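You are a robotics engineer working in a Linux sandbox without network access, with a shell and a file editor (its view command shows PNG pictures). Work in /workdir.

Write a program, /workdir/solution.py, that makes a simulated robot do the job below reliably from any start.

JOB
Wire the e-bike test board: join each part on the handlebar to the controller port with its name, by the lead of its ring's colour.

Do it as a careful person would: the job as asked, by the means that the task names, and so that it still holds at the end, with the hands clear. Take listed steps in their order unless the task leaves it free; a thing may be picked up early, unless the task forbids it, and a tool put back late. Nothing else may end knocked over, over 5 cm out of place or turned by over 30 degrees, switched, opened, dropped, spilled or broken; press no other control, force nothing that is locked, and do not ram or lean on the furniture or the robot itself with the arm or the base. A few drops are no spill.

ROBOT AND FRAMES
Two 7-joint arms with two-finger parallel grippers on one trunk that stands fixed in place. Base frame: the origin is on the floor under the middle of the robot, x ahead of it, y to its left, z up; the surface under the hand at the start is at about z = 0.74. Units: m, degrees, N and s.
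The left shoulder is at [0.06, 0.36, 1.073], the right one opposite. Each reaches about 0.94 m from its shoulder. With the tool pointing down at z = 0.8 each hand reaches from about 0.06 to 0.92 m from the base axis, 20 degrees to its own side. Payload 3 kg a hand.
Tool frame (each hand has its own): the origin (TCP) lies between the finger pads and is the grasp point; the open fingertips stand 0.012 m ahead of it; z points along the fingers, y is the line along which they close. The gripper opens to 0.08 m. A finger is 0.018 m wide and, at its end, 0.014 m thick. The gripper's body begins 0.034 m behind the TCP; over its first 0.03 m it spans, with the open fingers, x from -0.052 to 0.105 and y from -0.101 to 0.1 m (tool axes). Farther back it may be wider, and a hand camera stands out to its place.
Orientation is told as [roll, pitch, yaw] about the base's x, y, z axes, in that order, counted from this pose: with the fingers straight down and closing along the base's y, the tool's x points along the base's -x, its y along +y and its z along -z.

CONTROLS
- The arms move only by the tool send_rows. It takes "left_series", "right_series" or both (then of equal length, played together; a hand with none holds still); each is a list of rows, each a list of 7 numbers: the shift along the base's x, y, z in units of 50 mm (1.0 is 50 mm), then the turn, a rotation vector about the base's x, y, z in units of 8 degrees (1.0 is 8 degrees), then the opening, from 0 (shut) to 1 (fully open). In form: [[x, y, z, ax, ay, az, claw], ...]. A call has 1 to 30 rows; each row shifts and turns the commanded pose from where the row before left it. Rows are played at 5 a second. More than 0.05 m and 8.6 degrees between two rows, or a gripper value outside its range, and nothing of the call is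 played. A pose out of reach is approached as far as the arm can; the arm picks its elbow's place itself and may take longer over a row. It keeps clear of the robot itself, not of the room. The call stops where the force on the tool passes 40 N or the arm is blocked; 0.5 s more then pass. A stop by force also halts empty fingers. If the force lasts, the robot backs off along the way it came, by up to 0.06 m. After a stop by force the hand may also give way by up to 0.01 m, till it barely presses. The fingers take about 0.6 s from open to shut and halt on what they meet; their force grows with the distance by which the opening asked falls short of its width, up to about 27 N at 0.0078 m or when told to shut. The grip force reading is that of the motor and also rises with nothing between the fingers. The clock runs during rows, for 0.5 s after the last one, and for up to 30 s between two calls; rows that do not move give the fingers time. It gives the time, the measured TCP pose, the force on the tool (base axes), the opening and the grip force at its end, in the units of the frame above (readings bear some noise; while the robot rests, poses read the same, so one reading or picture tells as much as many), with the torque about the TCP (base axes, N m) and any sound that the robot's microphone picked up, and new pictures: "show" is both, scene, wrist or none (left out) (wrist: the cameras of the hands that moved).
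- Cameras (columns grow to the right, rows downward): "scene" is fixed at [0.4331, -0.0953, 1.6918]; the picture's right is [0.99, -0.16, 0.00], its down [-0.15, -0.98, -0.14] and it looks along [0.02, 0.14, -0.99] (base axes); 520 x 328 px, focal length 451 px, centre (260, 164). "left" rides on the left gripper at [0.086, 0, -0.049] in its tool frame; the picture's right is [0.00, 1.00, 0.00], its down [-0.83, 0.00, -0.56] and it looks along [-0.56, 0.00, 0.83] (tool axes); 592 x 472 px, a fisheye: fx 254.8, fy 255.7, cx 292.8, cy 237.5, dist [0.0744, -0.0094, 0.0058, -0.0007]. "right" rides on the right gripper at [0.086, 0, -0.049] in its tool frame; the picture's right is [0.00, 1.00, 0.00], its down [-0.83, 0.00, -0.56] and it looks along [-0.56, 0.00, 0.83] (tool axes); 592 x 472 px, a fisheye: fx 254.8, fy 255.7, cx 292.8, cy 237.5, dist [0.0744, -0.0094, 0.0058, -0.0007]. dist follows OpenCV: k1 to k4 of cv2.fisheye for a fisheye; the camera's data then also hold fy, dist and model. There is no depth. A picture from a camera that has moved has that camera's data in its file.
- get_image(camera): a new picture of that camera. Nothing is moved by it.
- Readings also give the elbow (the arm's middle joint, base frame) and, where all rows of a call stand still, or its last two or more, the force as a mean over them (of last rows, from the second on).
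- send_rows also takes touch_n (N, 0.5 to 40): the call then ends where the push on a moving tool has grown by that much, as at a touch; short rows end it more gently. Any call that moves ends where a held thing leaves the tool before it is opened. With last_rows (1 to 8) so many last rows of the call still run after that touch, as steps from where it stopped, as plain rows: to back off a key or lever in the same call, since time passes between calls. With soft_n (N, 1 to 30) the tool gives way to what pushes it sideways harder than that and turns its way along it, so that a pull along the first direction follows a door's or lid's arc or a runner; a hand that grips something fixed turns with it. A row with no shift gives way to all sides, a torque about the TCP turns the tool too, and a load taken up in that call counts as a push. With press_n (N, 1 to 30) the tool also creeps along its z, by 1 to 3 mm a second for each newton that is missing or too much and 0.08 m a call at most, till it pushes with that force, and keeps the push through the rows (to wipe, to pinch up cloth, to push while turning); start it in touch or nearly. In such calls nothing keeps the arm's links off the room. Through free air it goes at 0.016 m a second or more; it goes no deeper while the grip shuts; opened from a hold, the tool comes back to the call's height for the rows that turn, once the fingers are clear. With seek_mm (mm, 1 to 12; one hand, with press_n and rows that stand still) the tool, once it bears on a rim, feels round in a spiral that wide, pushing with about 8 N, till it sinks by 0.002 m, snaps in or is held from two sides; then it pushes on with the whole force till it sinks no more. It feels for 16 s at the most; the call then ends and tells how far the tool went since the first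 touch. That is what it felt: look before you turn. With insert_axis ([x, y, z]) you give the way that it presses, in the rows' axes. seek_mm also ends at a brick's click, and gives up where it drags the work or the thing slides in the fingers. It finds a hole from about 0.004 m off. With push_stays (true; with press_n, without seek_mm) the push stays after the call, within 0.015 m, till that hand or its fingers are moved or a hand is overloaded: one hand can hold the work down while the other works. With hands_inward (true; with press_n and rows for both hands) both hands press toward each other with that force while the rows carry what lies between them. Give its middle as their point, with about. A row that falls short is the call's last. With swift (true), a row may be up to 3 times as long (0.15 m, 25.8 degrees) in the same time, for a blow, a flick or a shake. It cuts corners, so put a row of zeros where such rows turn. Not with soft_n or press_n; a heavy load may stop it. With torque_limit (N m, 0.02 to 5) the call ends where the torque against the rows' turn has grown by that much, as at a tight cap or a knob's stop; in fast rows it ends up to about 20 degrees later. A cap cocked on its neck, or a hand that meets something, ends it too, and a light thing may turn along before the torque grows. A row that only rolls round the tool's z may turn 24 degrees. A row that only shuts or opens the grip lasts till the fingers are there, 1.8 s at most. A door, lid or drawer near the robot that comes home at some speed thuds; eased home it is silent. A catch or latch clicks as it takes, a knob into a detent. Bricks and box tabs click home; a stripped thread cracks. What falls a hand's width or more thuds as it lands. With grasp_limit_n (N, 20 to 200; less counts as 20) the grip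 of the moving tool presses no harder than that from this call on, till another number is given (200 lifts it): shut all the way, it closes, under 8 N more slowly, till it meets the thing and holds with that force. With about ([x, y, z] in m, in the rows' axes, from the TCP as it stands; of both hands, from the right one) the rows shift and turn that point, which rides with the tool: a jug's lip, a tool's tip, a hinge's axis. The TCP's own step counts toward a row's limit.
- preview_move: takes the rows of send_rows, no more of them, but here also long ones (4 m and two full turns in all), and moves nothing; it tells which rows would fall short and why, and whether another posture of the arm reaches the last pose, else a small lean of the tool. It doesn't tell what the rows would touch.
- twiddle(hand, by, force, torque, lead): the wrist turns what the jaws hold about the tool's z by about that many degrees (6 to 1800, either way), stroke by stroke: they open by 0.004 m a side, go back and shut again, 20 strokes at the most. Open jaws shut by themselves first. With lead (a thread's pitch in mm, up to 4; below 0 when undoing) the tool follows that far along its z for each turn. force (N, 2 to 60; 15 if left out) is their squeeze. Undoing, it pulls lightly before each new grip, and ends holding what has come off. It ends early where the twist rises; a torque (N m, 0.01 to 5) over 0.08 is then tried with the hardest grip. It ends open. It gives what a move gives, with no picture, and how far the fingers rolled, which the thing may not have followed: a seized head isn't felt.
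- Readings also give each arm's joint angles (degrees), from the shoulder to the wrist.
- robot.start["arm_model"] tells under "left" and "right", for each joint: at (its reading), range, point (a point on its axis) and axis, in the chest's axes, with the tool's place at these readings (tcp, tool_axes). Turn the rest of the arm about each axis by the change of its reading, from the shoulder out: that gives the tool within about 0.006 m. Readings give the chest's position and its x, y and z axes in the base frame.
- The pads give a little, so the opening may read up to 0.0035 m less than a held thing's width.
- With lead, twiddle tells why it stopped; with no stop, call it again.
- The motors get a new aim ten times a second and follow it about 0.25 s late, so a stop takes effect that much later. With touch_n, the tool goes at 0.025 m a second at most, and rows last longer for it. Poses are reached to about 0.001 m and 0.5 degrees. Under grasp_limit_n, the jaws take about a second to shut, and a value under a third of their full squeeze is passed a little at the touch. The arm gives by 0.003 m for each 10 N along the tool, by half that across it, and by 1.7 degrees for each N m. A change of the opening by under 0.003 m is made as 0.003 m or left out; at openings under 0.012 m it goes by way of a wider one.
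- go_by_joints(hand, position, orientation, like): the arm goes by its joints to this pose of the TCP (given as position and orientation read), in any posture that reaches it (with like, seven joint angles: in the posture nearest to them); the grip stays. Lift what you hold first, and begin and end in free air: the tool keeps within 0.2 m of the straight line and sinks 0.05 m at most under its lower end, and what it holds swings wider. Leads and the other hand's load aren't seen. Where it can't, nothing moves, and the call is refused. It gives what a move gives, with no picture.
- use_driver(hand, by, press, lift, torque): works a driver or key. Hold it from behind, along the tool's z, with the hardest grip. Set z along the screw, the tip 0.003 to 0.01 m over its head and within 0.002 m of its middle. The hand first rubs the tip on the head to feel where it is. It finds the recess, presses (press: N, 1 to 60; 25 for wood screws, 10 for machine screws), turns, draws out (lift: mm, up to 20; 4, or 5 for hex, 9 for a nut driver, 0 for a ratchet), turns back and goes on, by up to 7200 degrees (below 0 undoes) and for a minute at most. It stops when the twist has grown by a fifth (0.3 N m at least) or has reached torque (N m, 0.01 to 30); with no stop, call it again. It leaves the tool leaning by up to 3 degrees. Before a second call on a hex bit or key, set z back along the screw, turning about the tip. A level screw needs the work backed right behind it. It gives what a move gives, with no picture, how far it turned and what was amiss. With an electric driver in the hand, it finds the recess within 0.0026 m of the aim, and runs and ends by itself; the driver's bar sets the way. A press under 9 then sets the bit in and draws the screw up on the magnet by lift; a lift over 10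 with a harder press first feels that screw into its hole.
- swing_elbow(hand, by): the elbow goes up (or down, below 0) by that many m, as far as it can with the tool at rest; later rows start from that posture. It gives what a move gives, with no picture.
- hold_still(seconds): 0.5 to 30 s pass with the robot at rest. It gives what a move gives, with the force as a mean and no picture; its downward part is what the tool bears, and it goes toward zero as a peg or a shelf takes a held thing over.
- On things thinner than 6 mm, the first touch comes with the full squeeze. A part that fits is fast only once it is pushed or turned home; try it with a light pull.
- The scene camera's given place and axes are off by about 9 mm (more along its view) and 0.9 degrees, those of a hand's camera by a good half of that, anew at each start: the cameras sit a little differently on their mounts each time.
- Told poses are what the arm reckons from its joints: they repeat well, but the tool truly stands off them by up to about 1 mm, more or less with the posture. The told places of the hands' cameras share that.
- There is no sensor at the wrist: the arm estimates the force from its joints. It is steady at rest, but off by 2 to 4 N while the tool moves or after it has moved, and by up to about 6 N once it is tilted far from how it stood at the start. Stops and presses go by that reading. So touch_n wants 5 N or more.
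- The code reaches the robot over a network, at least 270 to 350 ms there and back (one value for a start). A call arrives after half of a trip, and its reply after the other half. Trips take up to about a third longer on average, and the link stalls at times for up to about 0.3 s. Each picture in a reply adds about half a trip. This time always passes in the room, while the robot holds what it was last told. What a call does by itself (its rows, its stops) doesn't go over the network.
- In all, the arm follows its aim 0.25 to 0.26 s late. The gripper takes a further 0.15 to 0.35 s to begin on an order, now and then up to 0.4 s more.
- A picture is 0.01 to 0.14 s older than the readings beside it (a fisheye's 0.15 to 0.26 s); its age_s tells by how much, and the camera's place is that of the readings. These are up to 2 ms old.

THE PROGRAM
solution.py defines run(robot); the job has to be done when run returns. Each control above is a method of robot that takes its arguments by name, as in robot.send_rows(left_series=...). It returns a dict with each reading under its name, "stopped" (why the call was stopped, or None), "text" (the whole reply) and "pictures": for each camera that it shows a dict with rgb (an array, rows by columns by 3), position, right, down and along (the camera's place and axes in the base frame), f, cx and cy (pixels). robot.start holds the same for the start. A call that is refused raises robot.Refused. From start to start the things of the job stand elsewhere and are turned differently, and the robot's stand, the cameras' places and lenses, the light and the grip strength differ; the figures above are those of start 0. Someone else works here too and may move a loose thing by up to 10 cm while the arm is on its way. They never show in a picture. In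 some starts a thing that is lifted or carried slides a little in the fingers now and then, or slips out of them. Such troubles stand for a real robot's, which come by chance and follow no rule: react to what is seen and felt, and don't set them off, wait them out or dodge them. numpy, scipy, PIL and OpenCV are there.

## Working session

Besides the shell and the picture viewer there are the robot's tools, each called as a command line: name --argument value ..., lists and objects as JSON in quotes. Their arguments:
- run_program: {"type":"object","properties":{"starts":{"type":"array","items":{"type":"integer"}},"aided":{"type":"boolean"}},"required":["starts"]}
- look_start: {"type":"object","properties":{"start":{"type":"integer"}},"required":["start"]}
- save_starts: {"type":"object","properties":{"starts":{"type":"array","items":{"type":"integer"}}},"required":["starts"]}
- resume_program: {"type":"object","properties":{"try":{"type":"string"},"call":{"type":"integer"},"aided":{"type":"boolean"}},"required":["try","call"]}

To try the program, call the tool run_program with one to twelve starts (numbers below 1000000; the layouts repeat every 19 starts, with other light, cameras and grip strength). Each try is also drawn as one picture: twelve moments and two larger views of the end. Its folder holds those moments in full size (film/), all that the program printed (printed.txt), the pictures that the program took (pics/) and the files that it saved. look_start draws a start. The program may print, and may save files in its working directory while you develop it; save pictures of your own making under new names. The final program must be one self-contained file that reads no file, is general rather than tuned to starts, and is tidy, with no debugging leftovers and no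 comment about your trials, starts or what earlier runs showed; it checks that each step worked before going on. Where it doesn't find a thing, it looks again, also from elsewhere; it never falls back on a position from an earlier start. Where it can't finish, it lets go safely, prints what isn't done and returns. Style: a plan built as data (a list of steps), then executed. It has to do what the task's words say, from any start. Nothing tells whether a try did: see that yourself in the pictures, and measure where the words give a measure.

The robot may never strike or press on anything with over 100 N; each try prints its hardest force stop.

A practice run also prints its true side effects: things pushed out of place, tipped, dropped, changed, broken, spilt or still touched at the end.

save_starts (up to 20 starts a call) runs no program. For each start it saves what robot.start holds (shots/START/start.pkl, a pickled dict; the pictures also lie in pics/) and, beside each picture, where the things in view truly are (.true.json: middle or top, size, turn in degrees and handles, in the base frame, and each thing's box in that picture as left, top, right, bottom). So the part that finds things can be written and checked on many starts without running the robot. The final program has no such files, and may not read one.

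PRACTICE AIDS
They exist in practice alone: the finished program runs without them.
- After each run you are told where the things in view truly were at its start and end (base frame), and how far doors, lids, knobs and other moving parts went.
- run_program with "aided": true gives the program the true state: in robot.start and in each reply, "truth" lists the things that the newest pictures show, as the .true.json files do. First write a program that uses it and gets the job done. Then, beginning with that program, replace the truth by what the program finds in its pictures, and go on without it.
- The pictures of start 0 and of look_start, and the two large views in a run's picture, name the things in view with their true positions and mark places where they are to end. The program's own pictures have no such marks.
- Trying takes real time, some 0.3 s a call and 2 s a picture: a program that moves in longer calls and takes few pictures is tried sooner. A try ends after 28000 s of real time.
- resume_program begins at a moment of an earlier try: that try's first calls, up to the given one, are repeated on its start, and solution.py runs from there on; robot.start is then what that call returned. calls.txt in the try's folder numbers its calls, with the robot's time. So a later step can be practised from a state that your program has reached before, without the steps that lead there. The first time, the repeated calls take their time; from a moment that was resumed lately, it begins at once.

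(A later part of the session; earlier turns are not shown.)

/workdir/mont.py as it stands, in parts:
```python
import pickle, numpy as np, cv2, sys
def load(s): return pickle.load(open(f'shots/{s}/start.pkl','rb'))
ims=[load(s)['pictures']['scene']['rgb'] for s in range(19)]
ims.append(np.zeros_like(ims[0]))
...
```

View /workdir/v/scenes0.png

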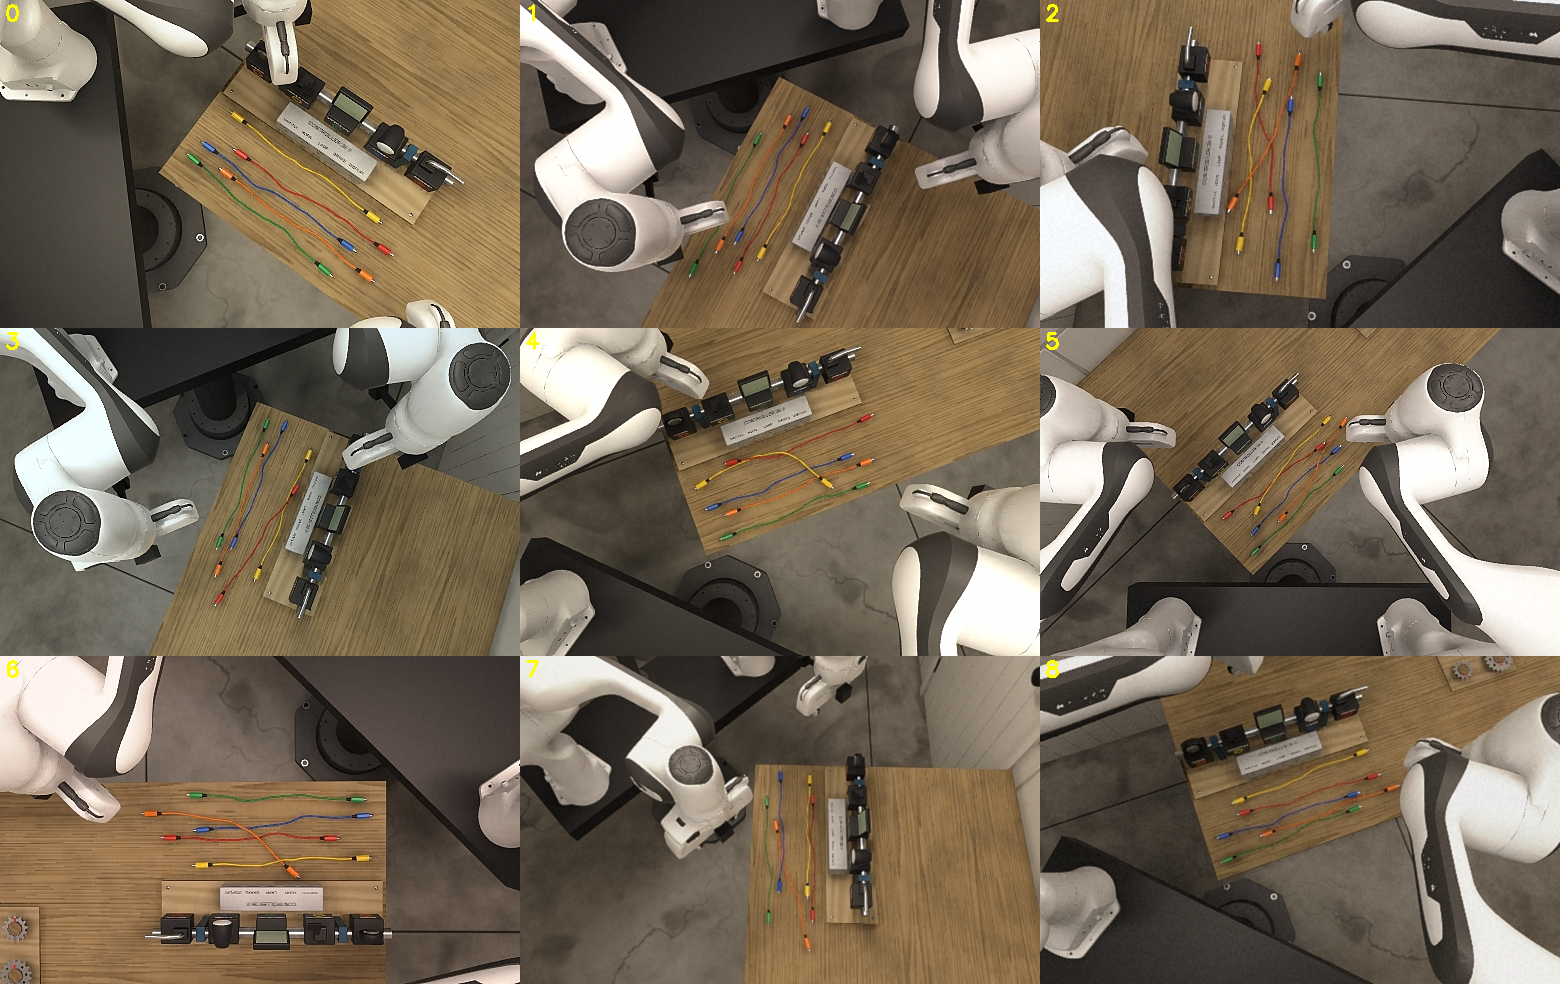

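View /workdir/v/scenes1.png

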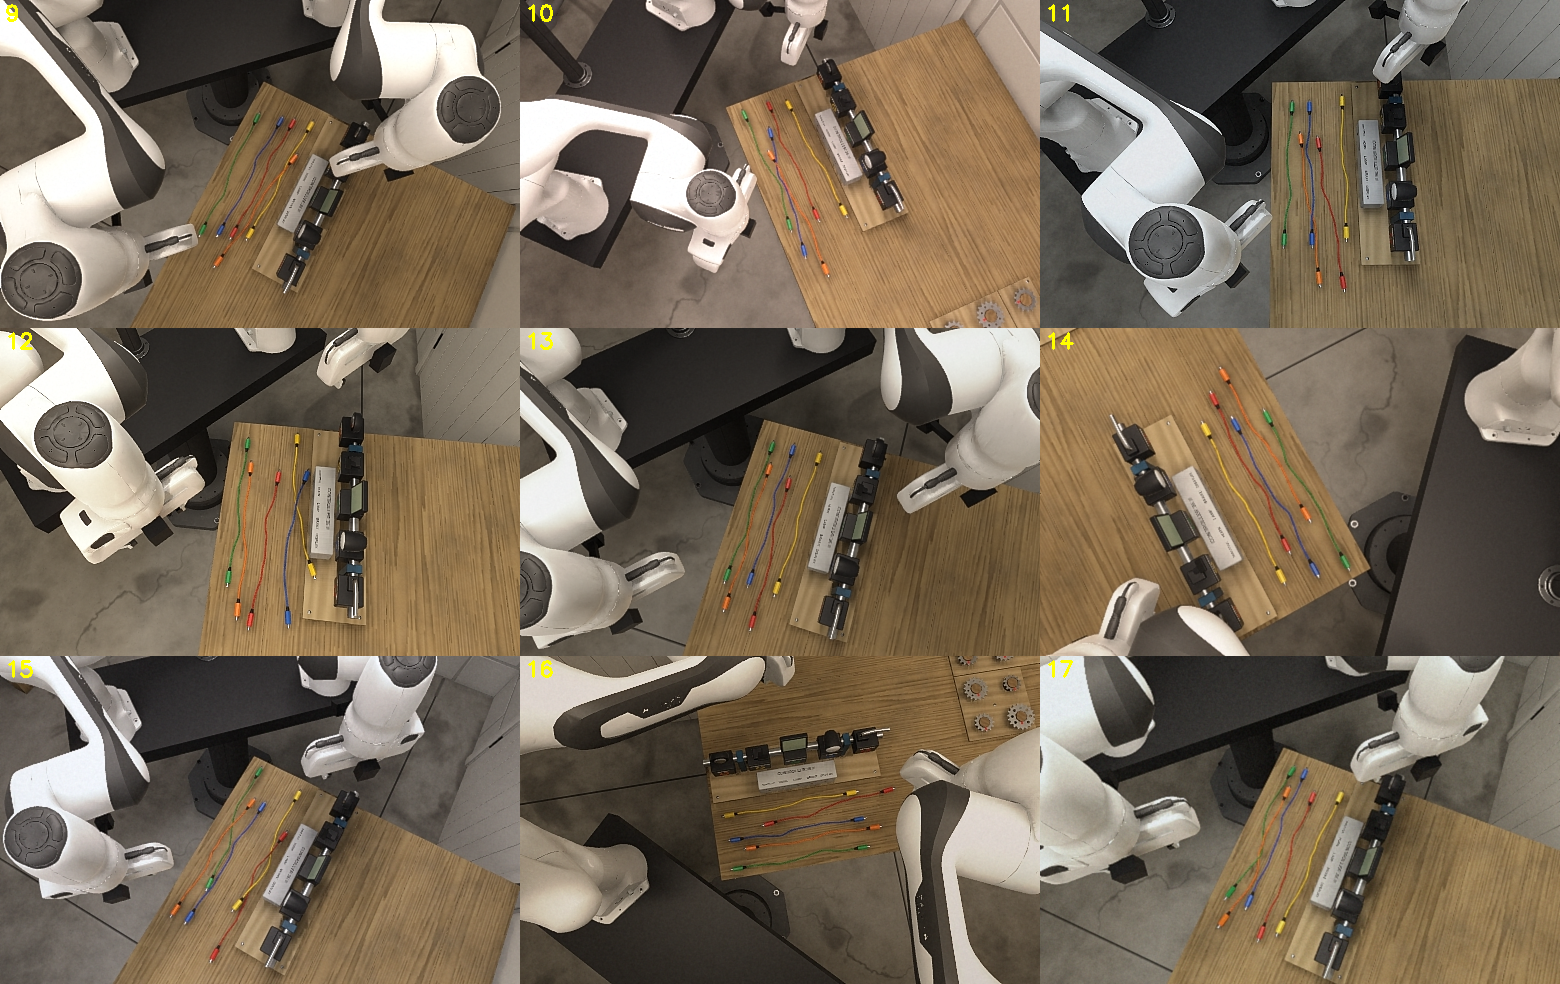

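View /workdir/v/s0_scene.png

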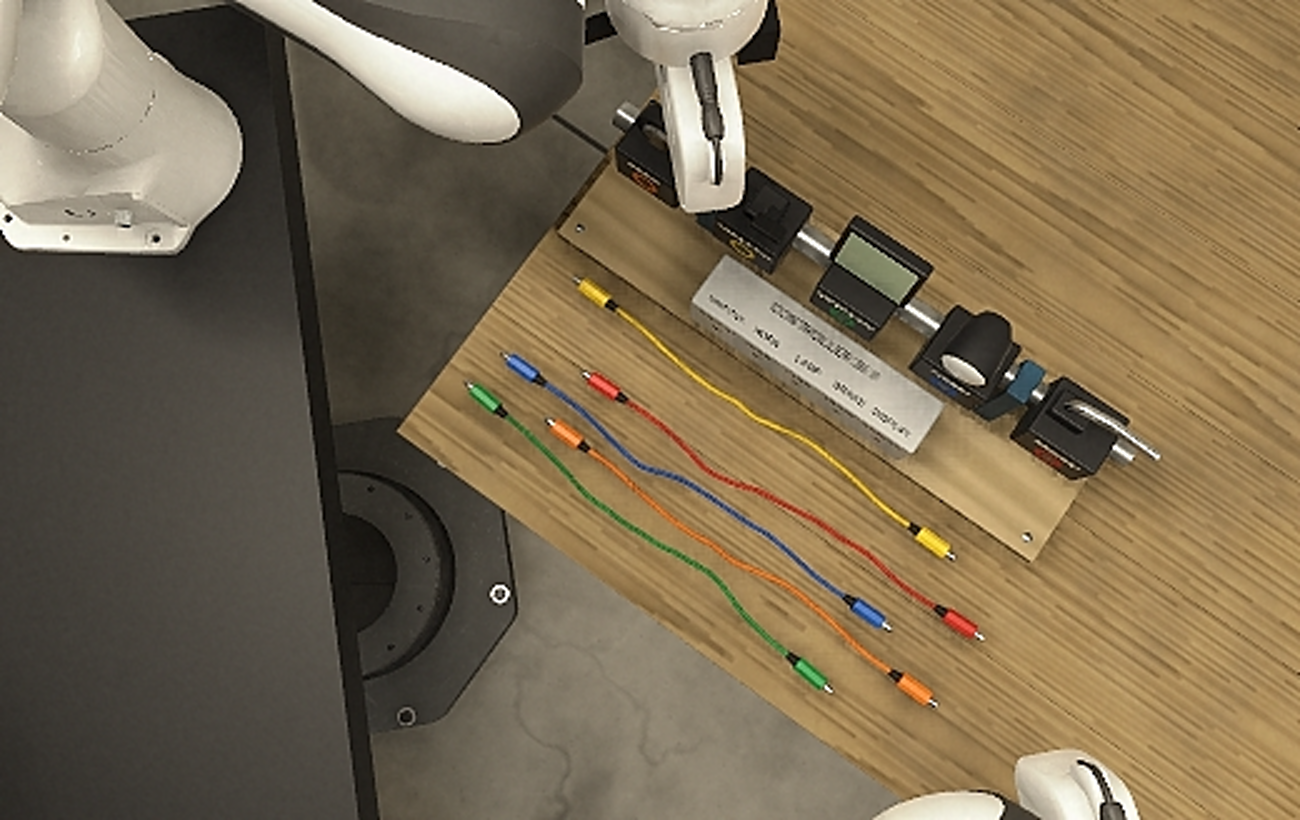

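View /workdir/v/s0_right.png

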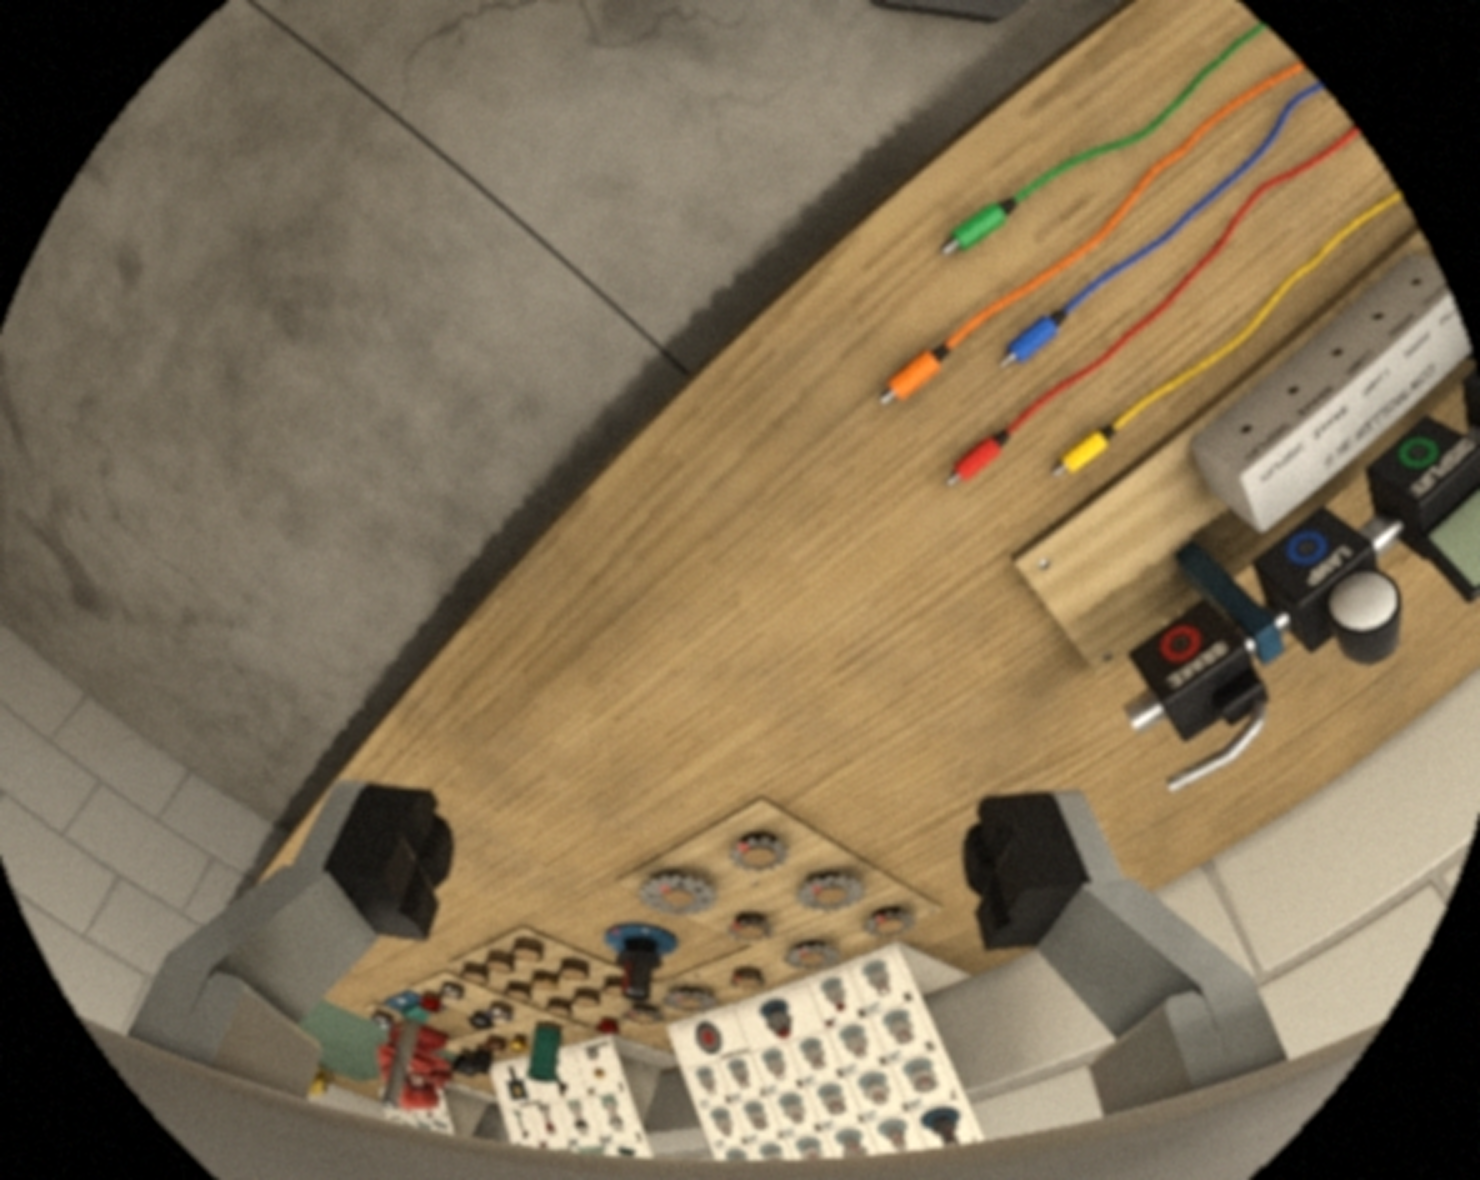

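```bash
cd /workdir; cat > mont2.py <<'E'
import pickle, numpy as np, cv2, sys, json
def load(s): return pickle.load(open(f'shots/{s}/start.pkl','rb'))
for s in range(19):
    d=load(s)
    print(s, d['left_position'], d['right_position'], d['chest position'], d['pictures']['scene']['position'], d['pictures']['scene']['f'], d['pictures']['scene']['rgb'].shape, d['pictures']['left']['f'],d['pictures']['left']['rgb'].shape)
    th={}
    for c in ['scene','left','right']:
        for t in json.load(open(f'shots/{s}/pics/000_{c}.true.json'))['things']:
            th[(t['name'],tuple(t['centre']))]=t
    for k in sorted(th):
        t=th[k]
        if 'lead' not in t['name']: print('   ',t['name'],t['centre'],t.get('yaw'),t.get('tilt'),t.get('foot_top_z'))
ims=[load(s)['pictures']['right']['rgb'].copy() for s in range(19)]
for i,im in enumerate(ims): cv2.putText(im,str(i),(5,20),0,0.7,(255,255,0),2)
for k,(a,b) in enumerate([(0,9),(9,18)]):
    sub=ims[a:b]
    M=np.vstack([np.hstack(sub[i:i+3]) for i in range(0,9,3)])
    cv2.imwrite(f'v/rights{k}.png',M[:,:,::-1])
E
python3 mont2.py
```

```text
0 [0.4996, 0.2186, 1.0238] [0.6184, -0.3063, 1.0425] [0.0001, 0.0001, 1.073] [ 0.4331 -0.0953  1.6918] 450.6 (328, 520, 3) 254.8 (472, 592, 3)
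    blue plug [0.349, 0.113, 0.746] 45.0 90 [0.74, 0.753]
    blue plug [0.601, -0.138, 0.746] -135.0 90 [0.74, 0.753]
    green plug [0.314, 0.092, 0.746] 40.0 90 [0.739, 0.753]
    green plug [0.545, -0.178, 0.746] -140.0 90 [0.74, 0.753]
    orange plug [0.378, 0.05, 0.746] 44.0 90 [0.739, 0.753]
    orange plug [0.626, -0.204, 0.746] -136.0 90 [0.74, 0.753]
    red plug [0.416, 0.086, 0.746] 47.0 90 [0.74, 0.753]
    red plug [0.674, -0.159, 0.746] -133.0 90 [0.74, 0.753]
    yellow plug [0.42, 0.168, 0.746] 43.0 90 [0.739, 0.753]
    yellow plug [0.665, -0.09, 0.746] -137.0 90 [0.74, 0.753]
1 [0.5625, 0.333, 1.059] [0.5209, -0.1765, 1.0449] [-0.0, -0.0, 1.0731] [5.6580e-01 1.4000e-03 1.7326e+00] 391.1 (328, 520, 3) 254.8 (472, 592, 3)
    blue plug [0.314, 0.148, 0.746] 45.0 90 [0.74, 0.753]
    blue plug [0.566, -0.103, 0.746] -135.0 90 [0.74, 0.753]
    green plug [0.345, 0.01, 0.746] 48.0 90 [0.739, 0.753]
    green plug [0.608, -0.229, 0.746] -132.0 90 [0.74, 0.753]
    orange plug [0.321, 0.098, 0.746] 45.0 90 [0.739, 0.753]
    orange plug [0.573, -0.153, 0.746] -135.0 90 [0.74, 0.753]
    red plug [0.38, 0.125, 0.746] 45.0 90 [0.74, 0.753]
    red plug [0.633, -0.124, 0.746] -135.0 90 [0.74, 0.753]
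    yellow plug [0.368, 0.19, 0.746] 45.0 90 [0.739, 0.753]
    yellow plug [0.62, -0.06, 0.746] -135.0 90 [0.74, 0.753]
2 [0.5545, 0.2315, 1.118] [0.5581, -0.2218, 1.0961] [-0.0001, -0.0001, 1.0729] [0.3255 0.0782 1.6801] 450.6 (328, 520, 3) 254.8 (472, 592, 3)
    blue plug [0.341, 0.115, 0.746] 45.0 90 [0.74, 0.753]
    blue plug [0.594, -0.135, 0.746] -135.0 90 [0.74, 0.753]
    green plug [0.336, 0.021, 0.746] 47.0 90 [0.739, 0.753]
    green plug [0.595, -0.223, 0.746] -133.0 90 [0.74, 0.753]
    orange plug [0.507, 0.099, 0.747] 22.0 90 [0.737, 0.756]
    orange plug [0.665, -0.217, 0.746] -142.0 90 [0.738, 0.755]
    red plug [0.455, 0.037, 0.746] 50.0 90 [0.74, 0.753]
    red plug [0.743, -0.165, 0.746] -132.0 90 [0.74, 0.753]
    yellow plug [0.432, 0.14, 0.746] 41.0 90 [0.74, 0.753]
    yellow plug [0.664, -0.126, 0.747] -150.0 88 [0.739, 0.755]
3 [0.6164, 0.2197, 1.0657] [0.5914, -0.2531, 1.053] [0.0002, -0.0, 1.0731] [ 0.6899 -0.0701  1.6997] 349.5 (328, 520, 3) 254.8 (472, 592, 3)
    blue plug [0.406, 0.119, 0.746] 44.0 90 [0.74, 0.753]
    blue plug [0.654, -0.137, 0.746] -136.0 90 [0.74, 0.753]
    green plug [0.381, 0.074, 0.746] 46.0 90 [0.739, 0.753]
    green plug [0.637, -0.172, 0.746] -134.0 90 [0.74, 0.753]
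    orange plug [0.448, 0.042, 0.746] 46.0 90 [0.739, 0.753]
    orange plug [0.705, -0.204, 0.746] -134.0 90 [0.74, 0.753]
    red plug [0.586, 0.074, 0.747] 34.0 88 [0.74, 0.754]
    red plug [0.776, -0.228, 0.746] -146.0 90 [0.74, 0.753]
    yellow plug [0.511, 0.149, 0.746] 43.0 90 [0.74, 0.753]
    yellow plug [0.755, -0.11, 0.746] -137.0 90 [0.74, 0.753]
4 [0.6081, 0.2523, 1.0167] [0.5659, -0.2986, 1.1067] [0.0002, 0.0002, 1.0731] [ 0.454  -0.0601  1.6862] 382.3 (328, 520, 3) 254.8 (472, 592, 3)
    blue plug [0.42, 0.113, 0.746] 45.0 90 [0.74, 0.753]
    blue plug [0.672, -0.138, 0.746] -135.0 90 [0.74, 0.753]
    green plug [0.369, 0.049, 0.746] 45.0 90 [0.739, 0.753]
    green plug [0.621, -0.202, 0.746] -135.0 90 [0.74, 0.753]
    orange plug [0.428, 0.063, 0.746] 45.0 90 [0.739, 0.753]
    orange plug [0.679, -0.188, 0.746] -135.0 90 [0.74, 0.753]
    red plug [0.541, 0.116, 0.747] 36.0 88 [0.739, 0.755]
    red plug [0.782, -0.144, 0.746] -130.0 90 [0.739, 0.753]
    yellow plug [0.459, 0.162, 0.746] 58.0 90 [0.738, 0.755]
    yellow plug [0.591, -0.121, 0.747] 165.0 89 [0.738, 0.756]
5 [0.5417, 0.3284, 1.041] [0.5521, -0.2196, 1.0607] [0.0001, 0.0002, 1.0731] [ 0.4042 -0.0268  1.7233] 318.8 (328, 520, 3) 254.8 (472, 592, 3)
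    blue plug [0.334, 0.107, 0.747] 51.0 90 [0.74, 0.753]
    blue plug [0.587, -0.142, 0.747] -138.0 90 [0.74, 0.753]
    green plug [0.273, 0.106, 0.746] 44.0 90 [0.739, 0.753]
    green plug [0.521, -0.148, 0.746] -136.0 90 [0.74, 0.753]
    orange plug [0.375, 0.024, 0.746] 48.0 90 [0.738, 0.754]
    orange plug [0.674, -0.165, 0.746] -122.0 90 [0.739, 0.754]
    red plug [0.382, 0.192, 0.746] 39.0 90 [0.74, 0.753]
    red plug [0.597, -0.091, 0.746] -143.0 90 [0.74, 0.753]
    yellow plug [0.397, 0.102, 0.746] 68.0 90 [0.738, 0.755]
    yellow plug [0.679, -0.112, 0.746] -133.0 90 [0.738, 0.755]
6 [0.6263, 0.281, 1.0836] [0.5902, -0.2773, 1.0551] [-0.0001, -0.0001, 1.0729] [ 0.4253 -0.0159  1.7314] 450.6 (328, 520, 3) 254.8 (472, 592, 3)
    blue plug [0.29, 0.13, 0.746] 49.0 90 [0.74, 0.753]
    blue plug [0.561, -0.099, 0.746] -130.0 90 [0.74, 0.753]
    green plug [0.273, 0.096, 0.746] 43.0 90 [0.739, 0.753]
    green plug [0.517, -0.164, 0.746] -137.0 90 [0.74, 0.753]
    orange plug [0.487, 0.108, 0.747] 4.0 89 [0.738, 0.756]
    orange plug [0.617, -0.206, 0.746] -135.0 90 [0.738, 0.755]
    red plug [0.375, 0.114, 0.746] 45.0 90 [0.74, 0.753]
    red plug [0.625, -0.138, 0.746] -135.0 90 [0.74, 0.753]
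    yellow plug [0.356, 0.195, 0.746] 47.0 90 [0.74, 0.753]
    yellow plug [0.618, -0.045, 0.746] -133.0 90 [0.74, 0.753]
7 [0.5197, 0.22, 1.0788] [0.5995, -0.2178, 1.1039] [-0.0001, 0.0, 1.073] [ 0.9581 -0.3456  2.    ] 450.6 (328, 520, 3) 254.8 (472, 592, 3)
    blue plug [0.464, 0.103, 0.746] 48.0 90 [0.738, 0.755]
    blue plug [0.719, -0.144, 0.747] -137.0 90 [0.738, 0.755]
    green plug [0.5, 0.011, 0.746] 48.0 90 [0.739, 0.753]
    green plug [0.764, -0.227, 0.746] -132.0 90 [0.74, 0.753]
    orange plug [0.578, -0.022, 0.746] 57.0 90 [0.739, 0.753]
    orange plug [0.887, -0.197, 0.746] -120.0 90 [0.74, 0.753]
    red plug [0.592, 0.119, 0.746] 46.0 90 [0.74, 0.753]
    red plug [0.843, -0.134, 0.746] -135.0 90 [0.74, 0.753]
    yellow plug [0.538, 0.161, 0.746] 44.0 90 [0.739, 0.753]
    yellow plug [0.784, -0.095, 0.746] -135.0 90 [0.74, 0.753]
8 [0.5995, 0.2014, 1.1168] [0.5848, -0.2725, 1.0722] [-0.0, -0.0001, 1.0729] [ 0.3297 -0.0792  1.6826] 360.5 (328, 520, 3) 254.8 (472, 592, 3)
    blue plug [0.342, 0.115, 0.746] 44.0 90 [0.74, 0.753]
    blue plug [0.588, -0.142, 0.746] -136.0 90 [0.74, 0.753]
    green plug [0.292, 0.079, 0.746] 48.0 90 [0.739, 0.753]
    green plug [0.554, -0.161, 0.746] -132.0 90 [0.74, 0.753]
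    orange plug [0.396, 0.017, 0.746] 46.0 90 [0.739, 0.753]
    orange plug [0.652, -0.231, 0.746] -134.0 90 [0.74, 0.753]
    red plug [0.421, 0.095, 0.746] 42.0 90 [0.74, 0.753]
    red plug [0.657, -0.171, 0.746] -138.0 90 [0.74, 0.753]
    yellow plug [0.443, 0.123, 0.746] 48.0 90 [0.739, 0.753]
    yellow plug [0.706, -0.116, 0.746] -132.0 90 [0.74, 0.753]
9 [0.5742, 0.1847, 1.0885] [0.6109, -0.2674, 1.1173] [0.0001, 0.0002, 1.0731] [ 0.6127 -0.0628  1.6917] 339.4 (328, 520, 3) 254.8 (472, 592, 3)
    blue plug [0.371, 0.084, 0.746] 44.0 90 [0.74, 0.753]
    blue plug [0.618, -0.172, 0.746] -136.0 90 [0.74, 0.753]
    green plug [0.34, 0.022, 0.746] 47.0 90 [0.739, 0.753]
    green plug [0.601, -0.219, 0.746] -133.0 90 [0.74, 0.753]
    orange plug [0.488, 0.087, 0.747] 33.0 88 [0.739, 0.754]
    orange plug [0.696, -0.201, 0.746] -144.0 90 [0.74, 0.753]
    red plug [0.387, 0.116, 0.746] 44.0 90 [0.74, 0.753]
    red plug [0.635, -0.139, 0.746] -136.0 90 [0.74, 0.753]
    yellow plug [0.41, 0.165, 0.746] 42.0 90 [0.74, 0.753]
    yellow plug [0.651, -0.095, 0.746] -137.0 90 [0.74, 0.753]
10 [0.489, 0.2089, 1.0372] [0.5228, -0.2762, 1.0826] [-0.0002, 0.0001, 1.0731] [ 0.6793 -0.3872  2.0106] 450.6 (328, 520, 3) 254.8 (472, 592, 3)
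    blue plug [0.463, 0.051, 0.747] 37.0 90 [0.74, 0.753]
    blue plug [0.681, -0.23, 0.747] -144.0 90 [0.74, 0.753]
    green plug [0.369, 0.074, 0.746] 47.0 90 [0.739, 0.753]
    green plug [0.617, -0.179, 0.746] -142.0 90 [0.74, 0.753]
    orange plug [0.492, -0.012, 0.747] 52.0 89 [0.74, 0.753]
    orange plug [0.753, -0.254, 0.746] -136.0 90 [0.74, 0.753]
    red plug [0.426, 0.13, 0.746] 44.0 90 [0.74, 0.753]
    red plug [0.676, -0.124, 0.746] -136.0 90 [0.74, 0.753]
    yellow plug [0.48, 0.156, 0.746] 48.0 90 [0.739, 0.753]
    yellow plug [0.743, -0.084, 0.746] -132.0 90 [0.74, 0.753]
11 [0.5141, 0.2158, 1.0118] [0.5467, -0.3046, 1.0394] [0.0001, -0.0001, 1.0731] [ 0.6583 -0.2238  1.6781] 373.2 (328, 520, 3) 254.8 (472, 592, 3)
    blue plug [0.364, 0.093, 0.746] 45.0 90 [0.74, 0.753]
    blue plug [0.615, -0.158, 0.747] -135.0 88 [0.739, 0.755]
    green plug [0.33, 0.059, 0.746] 42.0 90 [0.739, 0.753]
    green plug [0.567, -0.206, 0.746] -138.0 90 [0.74, 0.753]
    orange plug [0.412, 0.01, 0.746] 51.0 90 [0.739, 0.753]
    orange plug [0.69, -0.212, 0.746] -129.0 90 [0.74, 0.753]
    red plug [0.454, 0.035, 0.746] 53.0 90 [0.74, 0.753]
    red plug [0.738, -0.18, 0.746] -127.0 90 [0.74, 0.753]
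    yellow plug [0.417, 0.168, 0.746] 44.0 90 [0.739, 0.753]
    yellow plug [0.664, -0.087, 0.746] -136.0 90 [0.74, 0.753]
12 [0.4604, 0.2311, 1.0497] [0.4748, -0.2456, 1.0438] [-0.0, -0.0001, 1.0732] [ 0.7369 -0.2282  1.643 ] 373.1 (328, 520, 3) 254.8 (472, 592, 3)
    blue plug [0.486, 0.119, 0.746] -149.0 90 [0.737, 0.755]
    blue plug [0.721, -0.144, 0.746] 52.0 90 [0.738, 0.755]
    green plug [0.316, 0.06, 0.746] 45.0 90 [0.739, 0.753]
    green plug [0.566, -0.193, 0.746] -135.0 90 [0.74, 0.753]
    orange plug [0.377, 0.022, 0.746] 47.0 90 [0.739, 0.753]
    orange plug [0.636, -0.221, 0.746] -133.0 90 [0.74, 0.753]
    red plug [0.443, 0.061, 0.746] 40.0 90 [0.74, 0.753]
    red plug [0.672, -0.212, 0.746] -140.0 90 [0.74, 0.753]
    yellow plug [0.39, 0.173, 0.746] 46.0 90 [0.74, 0.753]
    yellow plug [0.676, -0.033, 0.758] -112.0 90 [0.751, 0.765]
13 [0.6542, 0.2208, 1.0966] [0.5697, -0.3185, 1.07] [0.0001, -0.0, 1.0729] [ 0.7086 -0.1084  1.711 ] 380.0 (328, 520, 3) 254.8 (472, 592, 3)
    blue plug [0.355, 0.101, 0.746] 44.0 90 [0.74, 0.753]
    blue plug [0.604, -0.153, 0.746] -136.0 90 [0.74, 0.753]
    green plug [0.321, 0.056, 0.746] 44.0 90 [0.739, 0.753]
    green plug [0.569, -0.199, 0.746] -136.0 90 [0.74, 0.753]
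    orange plug [0.374, 0.019, 0.746] 45.0 90 [0.739, 0.753]
    orange plug [0.628, -0.23, 0.746] -135.0 90 [0.74, 0.753]
    red plug [0.434, 0.046, 0.746] 48.0 90 [0.74, 0.753]
    red plug [0.696, -0.193, 0.746] -132.0 90 [0.74, 0.753]
    yellow plug [0.409, 0.152, 0.746] 44.0 90 [0.739, 0.753]
    yellow plug [0.655, -0.105, 0.746] -136.0 90 [0.74, 0.753]
14 [0.5739, 0.2729, 1.0856] [0.6361, -0.2692, 1.1197] [0.0, 0.0, 1.0731] [0.4085 0.0727 1.7025] 450.6 (328, 520, 3) 254.8 (472, 592, 3)
    blue plug [0.349, 0.113, 0.746] 45.0 90 [0.74, 0.753]
    blue plug [0.601, -0.138, 0.746] -135.0 90 [0.74, 0.753]
    green plug [0.291, 0.08, 0.746] 44.0 90 [0.739, 0.753]
    green plug [0.539, -0.175, 0.746] -136.0 90 [0.74, 0.753]
    orange plug [0.4, 0.005, 0.746] 47.0 90 [0.739, 0.753]
    orange plug [0.659, -0.239, 0.746] -133.0 90 [0.74, 0.753]
    red plug [0.422, 0.081, 0.746] 43.0 90 [0.74, 0.753]
    red plug [0.664, -0.179, 0.746] -137.0 90 [0.74, 0.753]
    yellow plug [0.413, 0.147, 0.746] 44.0 90 [0.739, 0.753]
    yellow plug [0.66, -0.109, 0.746] -136.0 90 [0.74, 0.753]
15 [0.5196, 0.1685, 1.0658] [0.5988, -0.3031, 1.015] [0.0001, -0.0, 1.073] [ 0.7822 -0.0993  1.6779] 344.8 (328, 520, 3) 254.8 (472, 592, 3)
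    blue plug [0.438, 0.017, 0.746] 42.0 90 [0.74, 0.753]
    blue plug [0.675, -0.248, 0.746] -139.0 90 [0.74, 0.753]
    green plug [0.328, 0.039, 0.746] 45.0 90 [0.739, 0.753]
    green plug [0.606, -0.178, 0.746] -130.0 90 [0.74, 0.753]
    orange plug [0.418, -0.01, 0.746] 38.0 90 [0.739, 0.754]
    orange plug [0.648, -0.28, 0.746] -138.0 90 [0.739, 0.753]
    red plug [0.538, 0.048, 0.747] 36.0 88 [0.739, 0.755]
    red plug [0.782, -0.208, 0.746] -135.0 90 [0.739, 0.754]
    yellow plug [0.432, 0.126, 0.746] 45.0 90 [0.74, 0.753]
    yellow plug [0.681, -0.122, 0.747] -145.0 88 [0.739, 0.755]
16 [0.6001, 0.2765, 1.1152] [0.5876, -0.1666, 1.1169] [0.0001, 0.0002, 1.073] [0.3403 0.0085 1.7069] 340.7 (328, 520, 3) 254.8 (472, 592, 3)
    blue plug [0.314, 0.148, 0.746] 45.0 90 [0.74, 0.753]
    blue plug [0.566, -0.103, 0.746] -135.0 90 [0.74, 0.753]
    green plug [0.253, 0.094, 0.746] 45.0 90 [0.739, 0.753]
    green plug [0.505, -0.157, 0.746] -135.0 90 [0.74, 0.753]
    orange plug [0.321, 0.098, 0.746] 45.0 90 [0.739, 0.753]
    orange plug [0.573, -0.153, 0.746] -135.0 90 [0.74, 0.753]
    red plug [0.407, 0.097, 0.746] 51.0 90 [0.74, 0.753]
    red plug [0.685, -0.125, 0.746] -129.0 90 [0.74, 0.753]
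    yellow plug [0.361, 0.204, 0.746] 46.0 90 [0.739, 0.753]
    yellow plug [0.616, -0.042, 0.746] -134.0 90 [0.74, 0.753]
17 [0.5587, 0.1652, 1.0549] [0.5577, -0.2848, 1.0954] [-0.0, -0.0001, 1.0731] [ 0.7774 -0.1149  1.6319] 371.0 (328, 520, 3) 254.8 (472, 592, 3)
    blue plug [0.369, 0.062, 0.746] 46.0 90 [0.74, 0.753]
    blue plug [0.626, -0.184, 0.746] -134.0 90 [0.74, 0.753]
    green plug [0.349, 0.034, 0.746] 39.0 90 [0.739, 0.753]
    green plug [0.589, -0.218, 0.747] -148.0 89 [0.738, 0.755]
    orange plug [0.4, 0.0, 0.746] 46.0 90 [0.739, 0.753]
    orange plug [0.644, -0.253, 0.746] -147.0 90 [0.739, 0.754]
    red plug [0.439, 0.055, 0.746] 48.0 90 [0.74, 0.753]
    red plug [0.703, -0.182, 0.746] -132.0 90 [0.74, 0.753]
    yellow plug [0.465, 0.122, 0.746] 43.0 90 [0.739, 0.753]
    yellow plug [0.709, -0.137, 0.746] -137.0 90 [0.74, 0.753]
18 [0.5374, 0.2044, 1.1087] [0.5488, -0.3194, 1.083] [0.0, 0.0, 1.073] [ 0.3    -0.0732  1.6795] 376.2 (328, 520, 3) 254.8 (472, 592, 3)
    blue plug [0.384, 0.066, 0.746] 45.0 90 [0.74, 0.753]
    blue plug [0.633, -0.187, 0.746] -135.0 90 [0.74, 0.753]
    green plug [0.34, 0.026, 0.746] 45.0 90 [0.739, 0.753]
    green plug [0.593, -0.224, 0.746] -135.0 90 [0.74, 0.753]
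    orange plug [0.42, -0.013, 0.746] 44.0 90 [0.739, 0.753]
    orange plug [0.669, -0.267, 0.746] -136.0 90 [0.74, 0.753]
    red plug [0.449, 0.123, 0.746] 46.0 90 [0.74, 0.753]
    red plug [0.704, -0.124, 0.746] -134.0 90 [0.74, 0.753]
    yellow plug [0.494, 0.06, 0.746] 42.0 90 [0.739, 0.753]
    yellow plug [0.745, -0.191, 0.746] -135.0 90 [0.74, 0.753]
```

View /workdir/v/rights0.png

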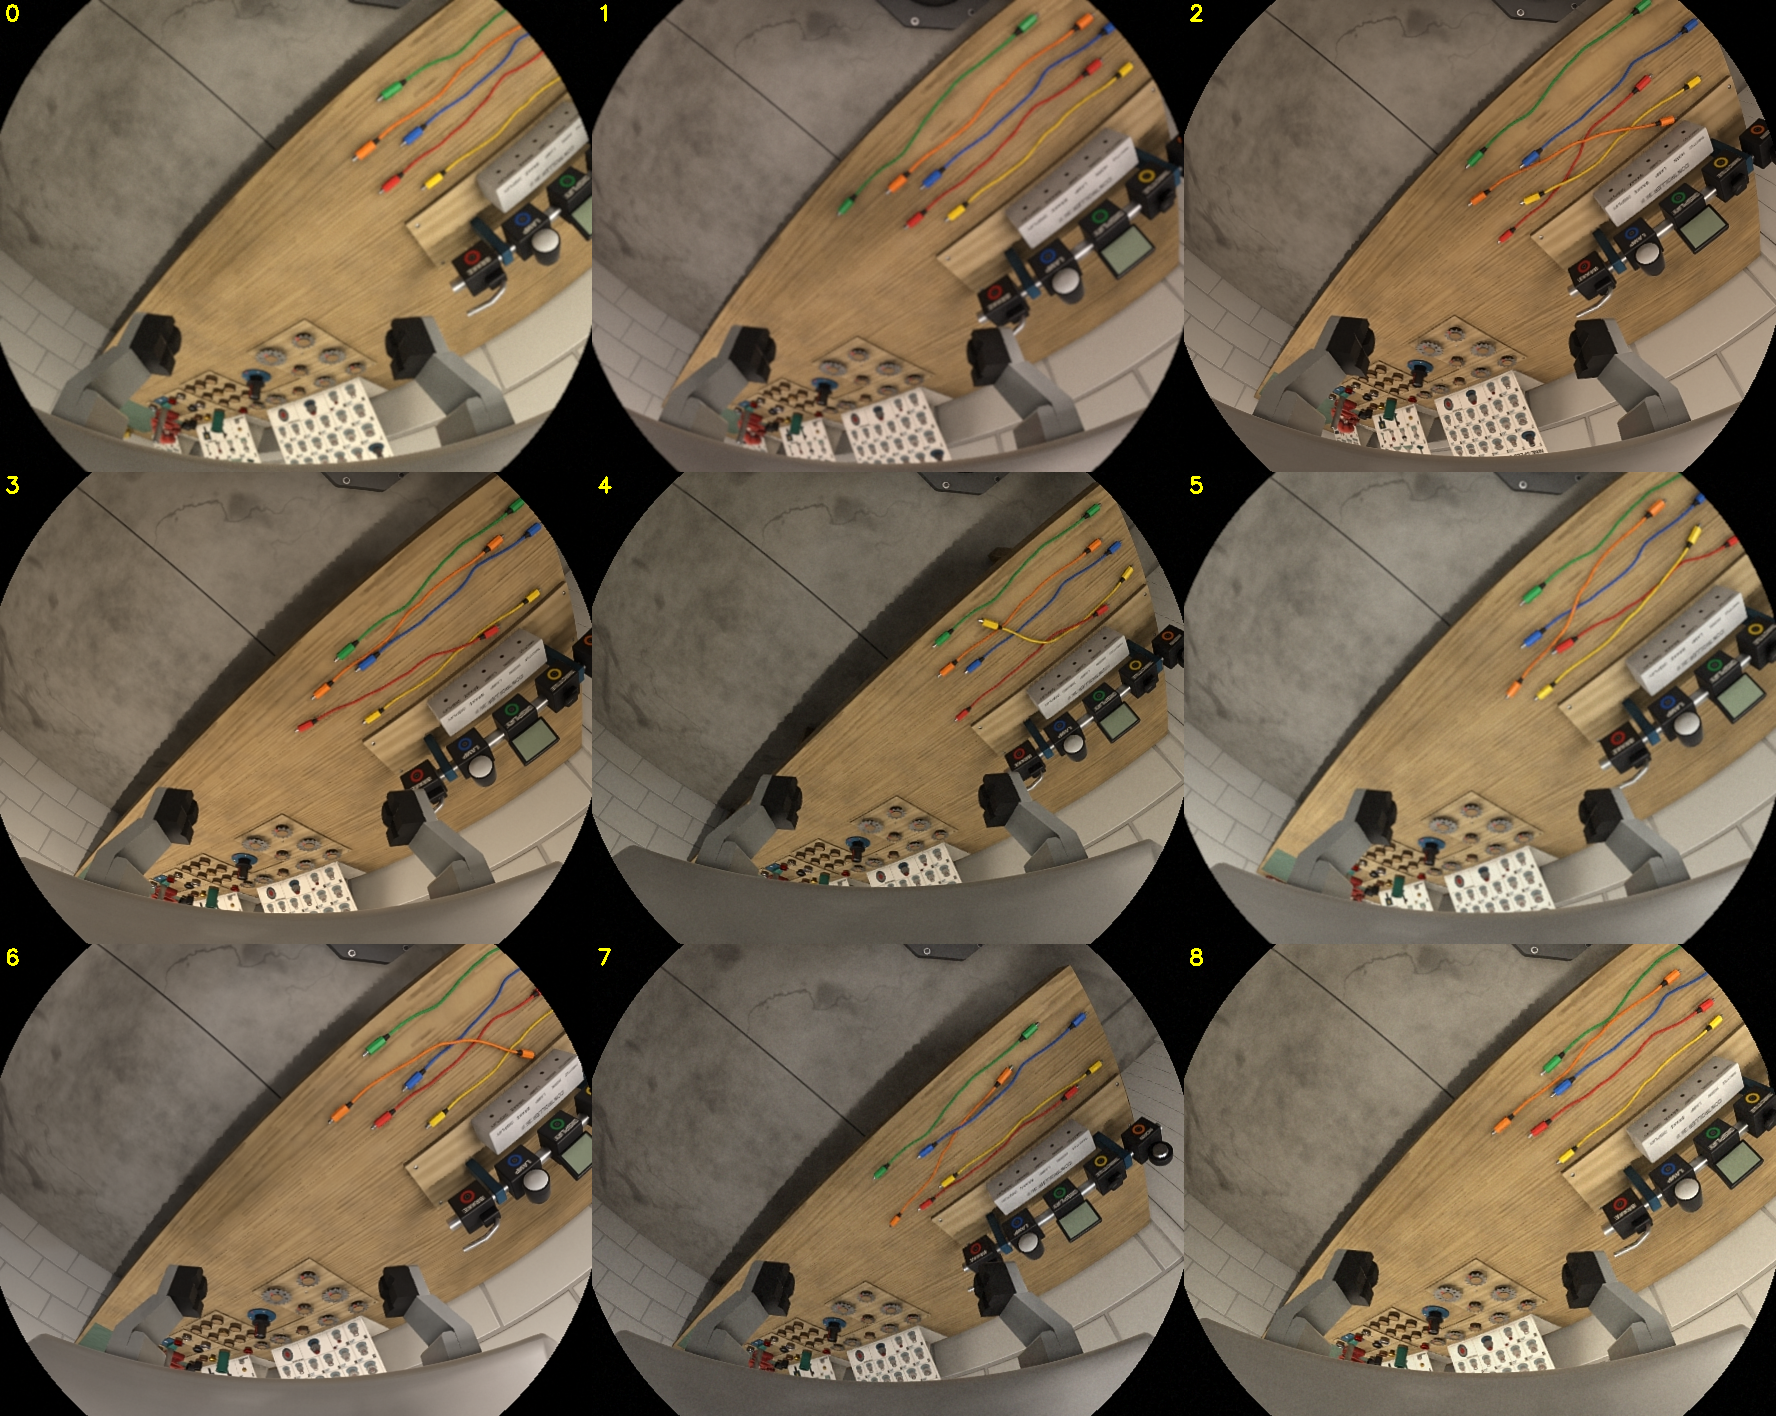

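```bash
cd /workdir; cat > lib0.py <<'E'
import numpy as np, cv2, pickle, math
from scipy.spatial.transform import Rotation as Rot
R0=np.diag([-1.,1.,-1.])
def rpy2R(o): return Rot.from_euler('xyz',o,degrees=True).as_matrix()@R0
def toolR(yaw,lean=0.,roll=0.):
    # lean>0: fingers point forward (toward yaw), hand leans back
    return Rot.from_euler('xyz',[roll,-lean,yaw],degrees=True).as_matrix()@R0
class Bot:
    def __init__(s,robot):
        s.r=robot; s.last=robot.start; s.claw={'left':1.,'right':1.}; s.log=[]
    def pose(s,h): return np.array(s.last[h+'_position']),rpy2R(s.last[h+'_orientation'])
    def rows(s,h,p,R,claw=None,step=0.045,ang=8.):
        p0,Rc=s.pose(h)
        if claw is not None: s.claw[h]=claw
        d=np.array(p)-p0; w=np.degrees(Rot.from_matrix(R@Rc.T).as_rotvec())
        n=max(1,math.ceil(np.linalg.norm(d)/step),math.ceil(np.linalg.norm(w)/ang))
        return [list(d/n/0.05)+list(w/n/8)+[s.claw[h]]]*n
    def move(s,h,p,R,claw=None,step=0.045,ang=8.,still=1,**kw):
        rows=s.rows(h,p,R,claw,step,ang)+[[0,0,0,0,0,0,s.claw[h]]]*still
        while rows:
            s.last=s.r.send_rows(**{h+'_series':rows[:30]},**kw); rows=rows[30:]
            if s.last['stopped']: print('STOP',s.last['stopped']); break
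        return s.last
    def snap(s,cam,tag=''):
        r=s.r.get_image(camera=cam)
        s.log.append(dict(tag=tag,cam=cam,pic=r['pictures'][cam],read={k:v for k,v in s.last.items() if k!='pictures'},reply={k:v for k,v in r.items() if k!='pictures'}))
        return r['pictures'][cam]
    def save(s,name): pickle.dump(s.log,open(name,'wb'))
E
cat > solution.py <<'E'
exec(open('/workdir/lib0.py').read())
def run(robot):
    b=Bot(robot)
    import os; print(os.getcwd())
    b.move('left',[0.35,0.55,1.1],toolR(0))
    print(b.last['text'])
    b.snap('scene')
    U=np.array([1,-1,0])/2**.5; N=np.array([1,1,0])/2**.5; Z=np.array([0,0,1.])
    C=np.array([0.56,0.085,0])
    for (u,n,z,yaw,lean) in [(0,-0.12,1.0,45,0),(0,-0.08,0.92,45,0),(-0.12,-0.08,0.92,45,0),(0.12,-0.08,0.92,45,0),(0.0,-0.1,0.87,45,20),(0.0,-0.1,0.87,10,20),(0.0,-0.1,0.87,80,20),(0.0,-0.06,0.81,45,0),(-0.06,-0.06,0.81,45,0),(0.06,-0.06,0.81,45,0),(0.16,-0.06,0.87,45,0),(-0.16,-0.06,0.87,45,0)]:
        b.move('right',C+u*U+n*N+z*Z,toolR(yaw,lean),still=2)
        print(u,n,z,yaw,lean,b.last['right_position'],b.last['right_orientation'],b.last['right_joint angles'],b.last['right_ft_force'],b.last['t'])
        b.snap('right')
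    b.move('right',C-0.12*N+0.9*Z,toolR(45,0),claw=13/80,still=4); b.snap('right'); print(b.last['text'])
    b.move('right',C-0.12*N+0.9*Z,toolR(45,0),claw=0,still=4); b.snap('right'); print(b.last['text'])
    b.snap('scene')
    b.save('log.pkl')
E
```

```text
(no output)
```

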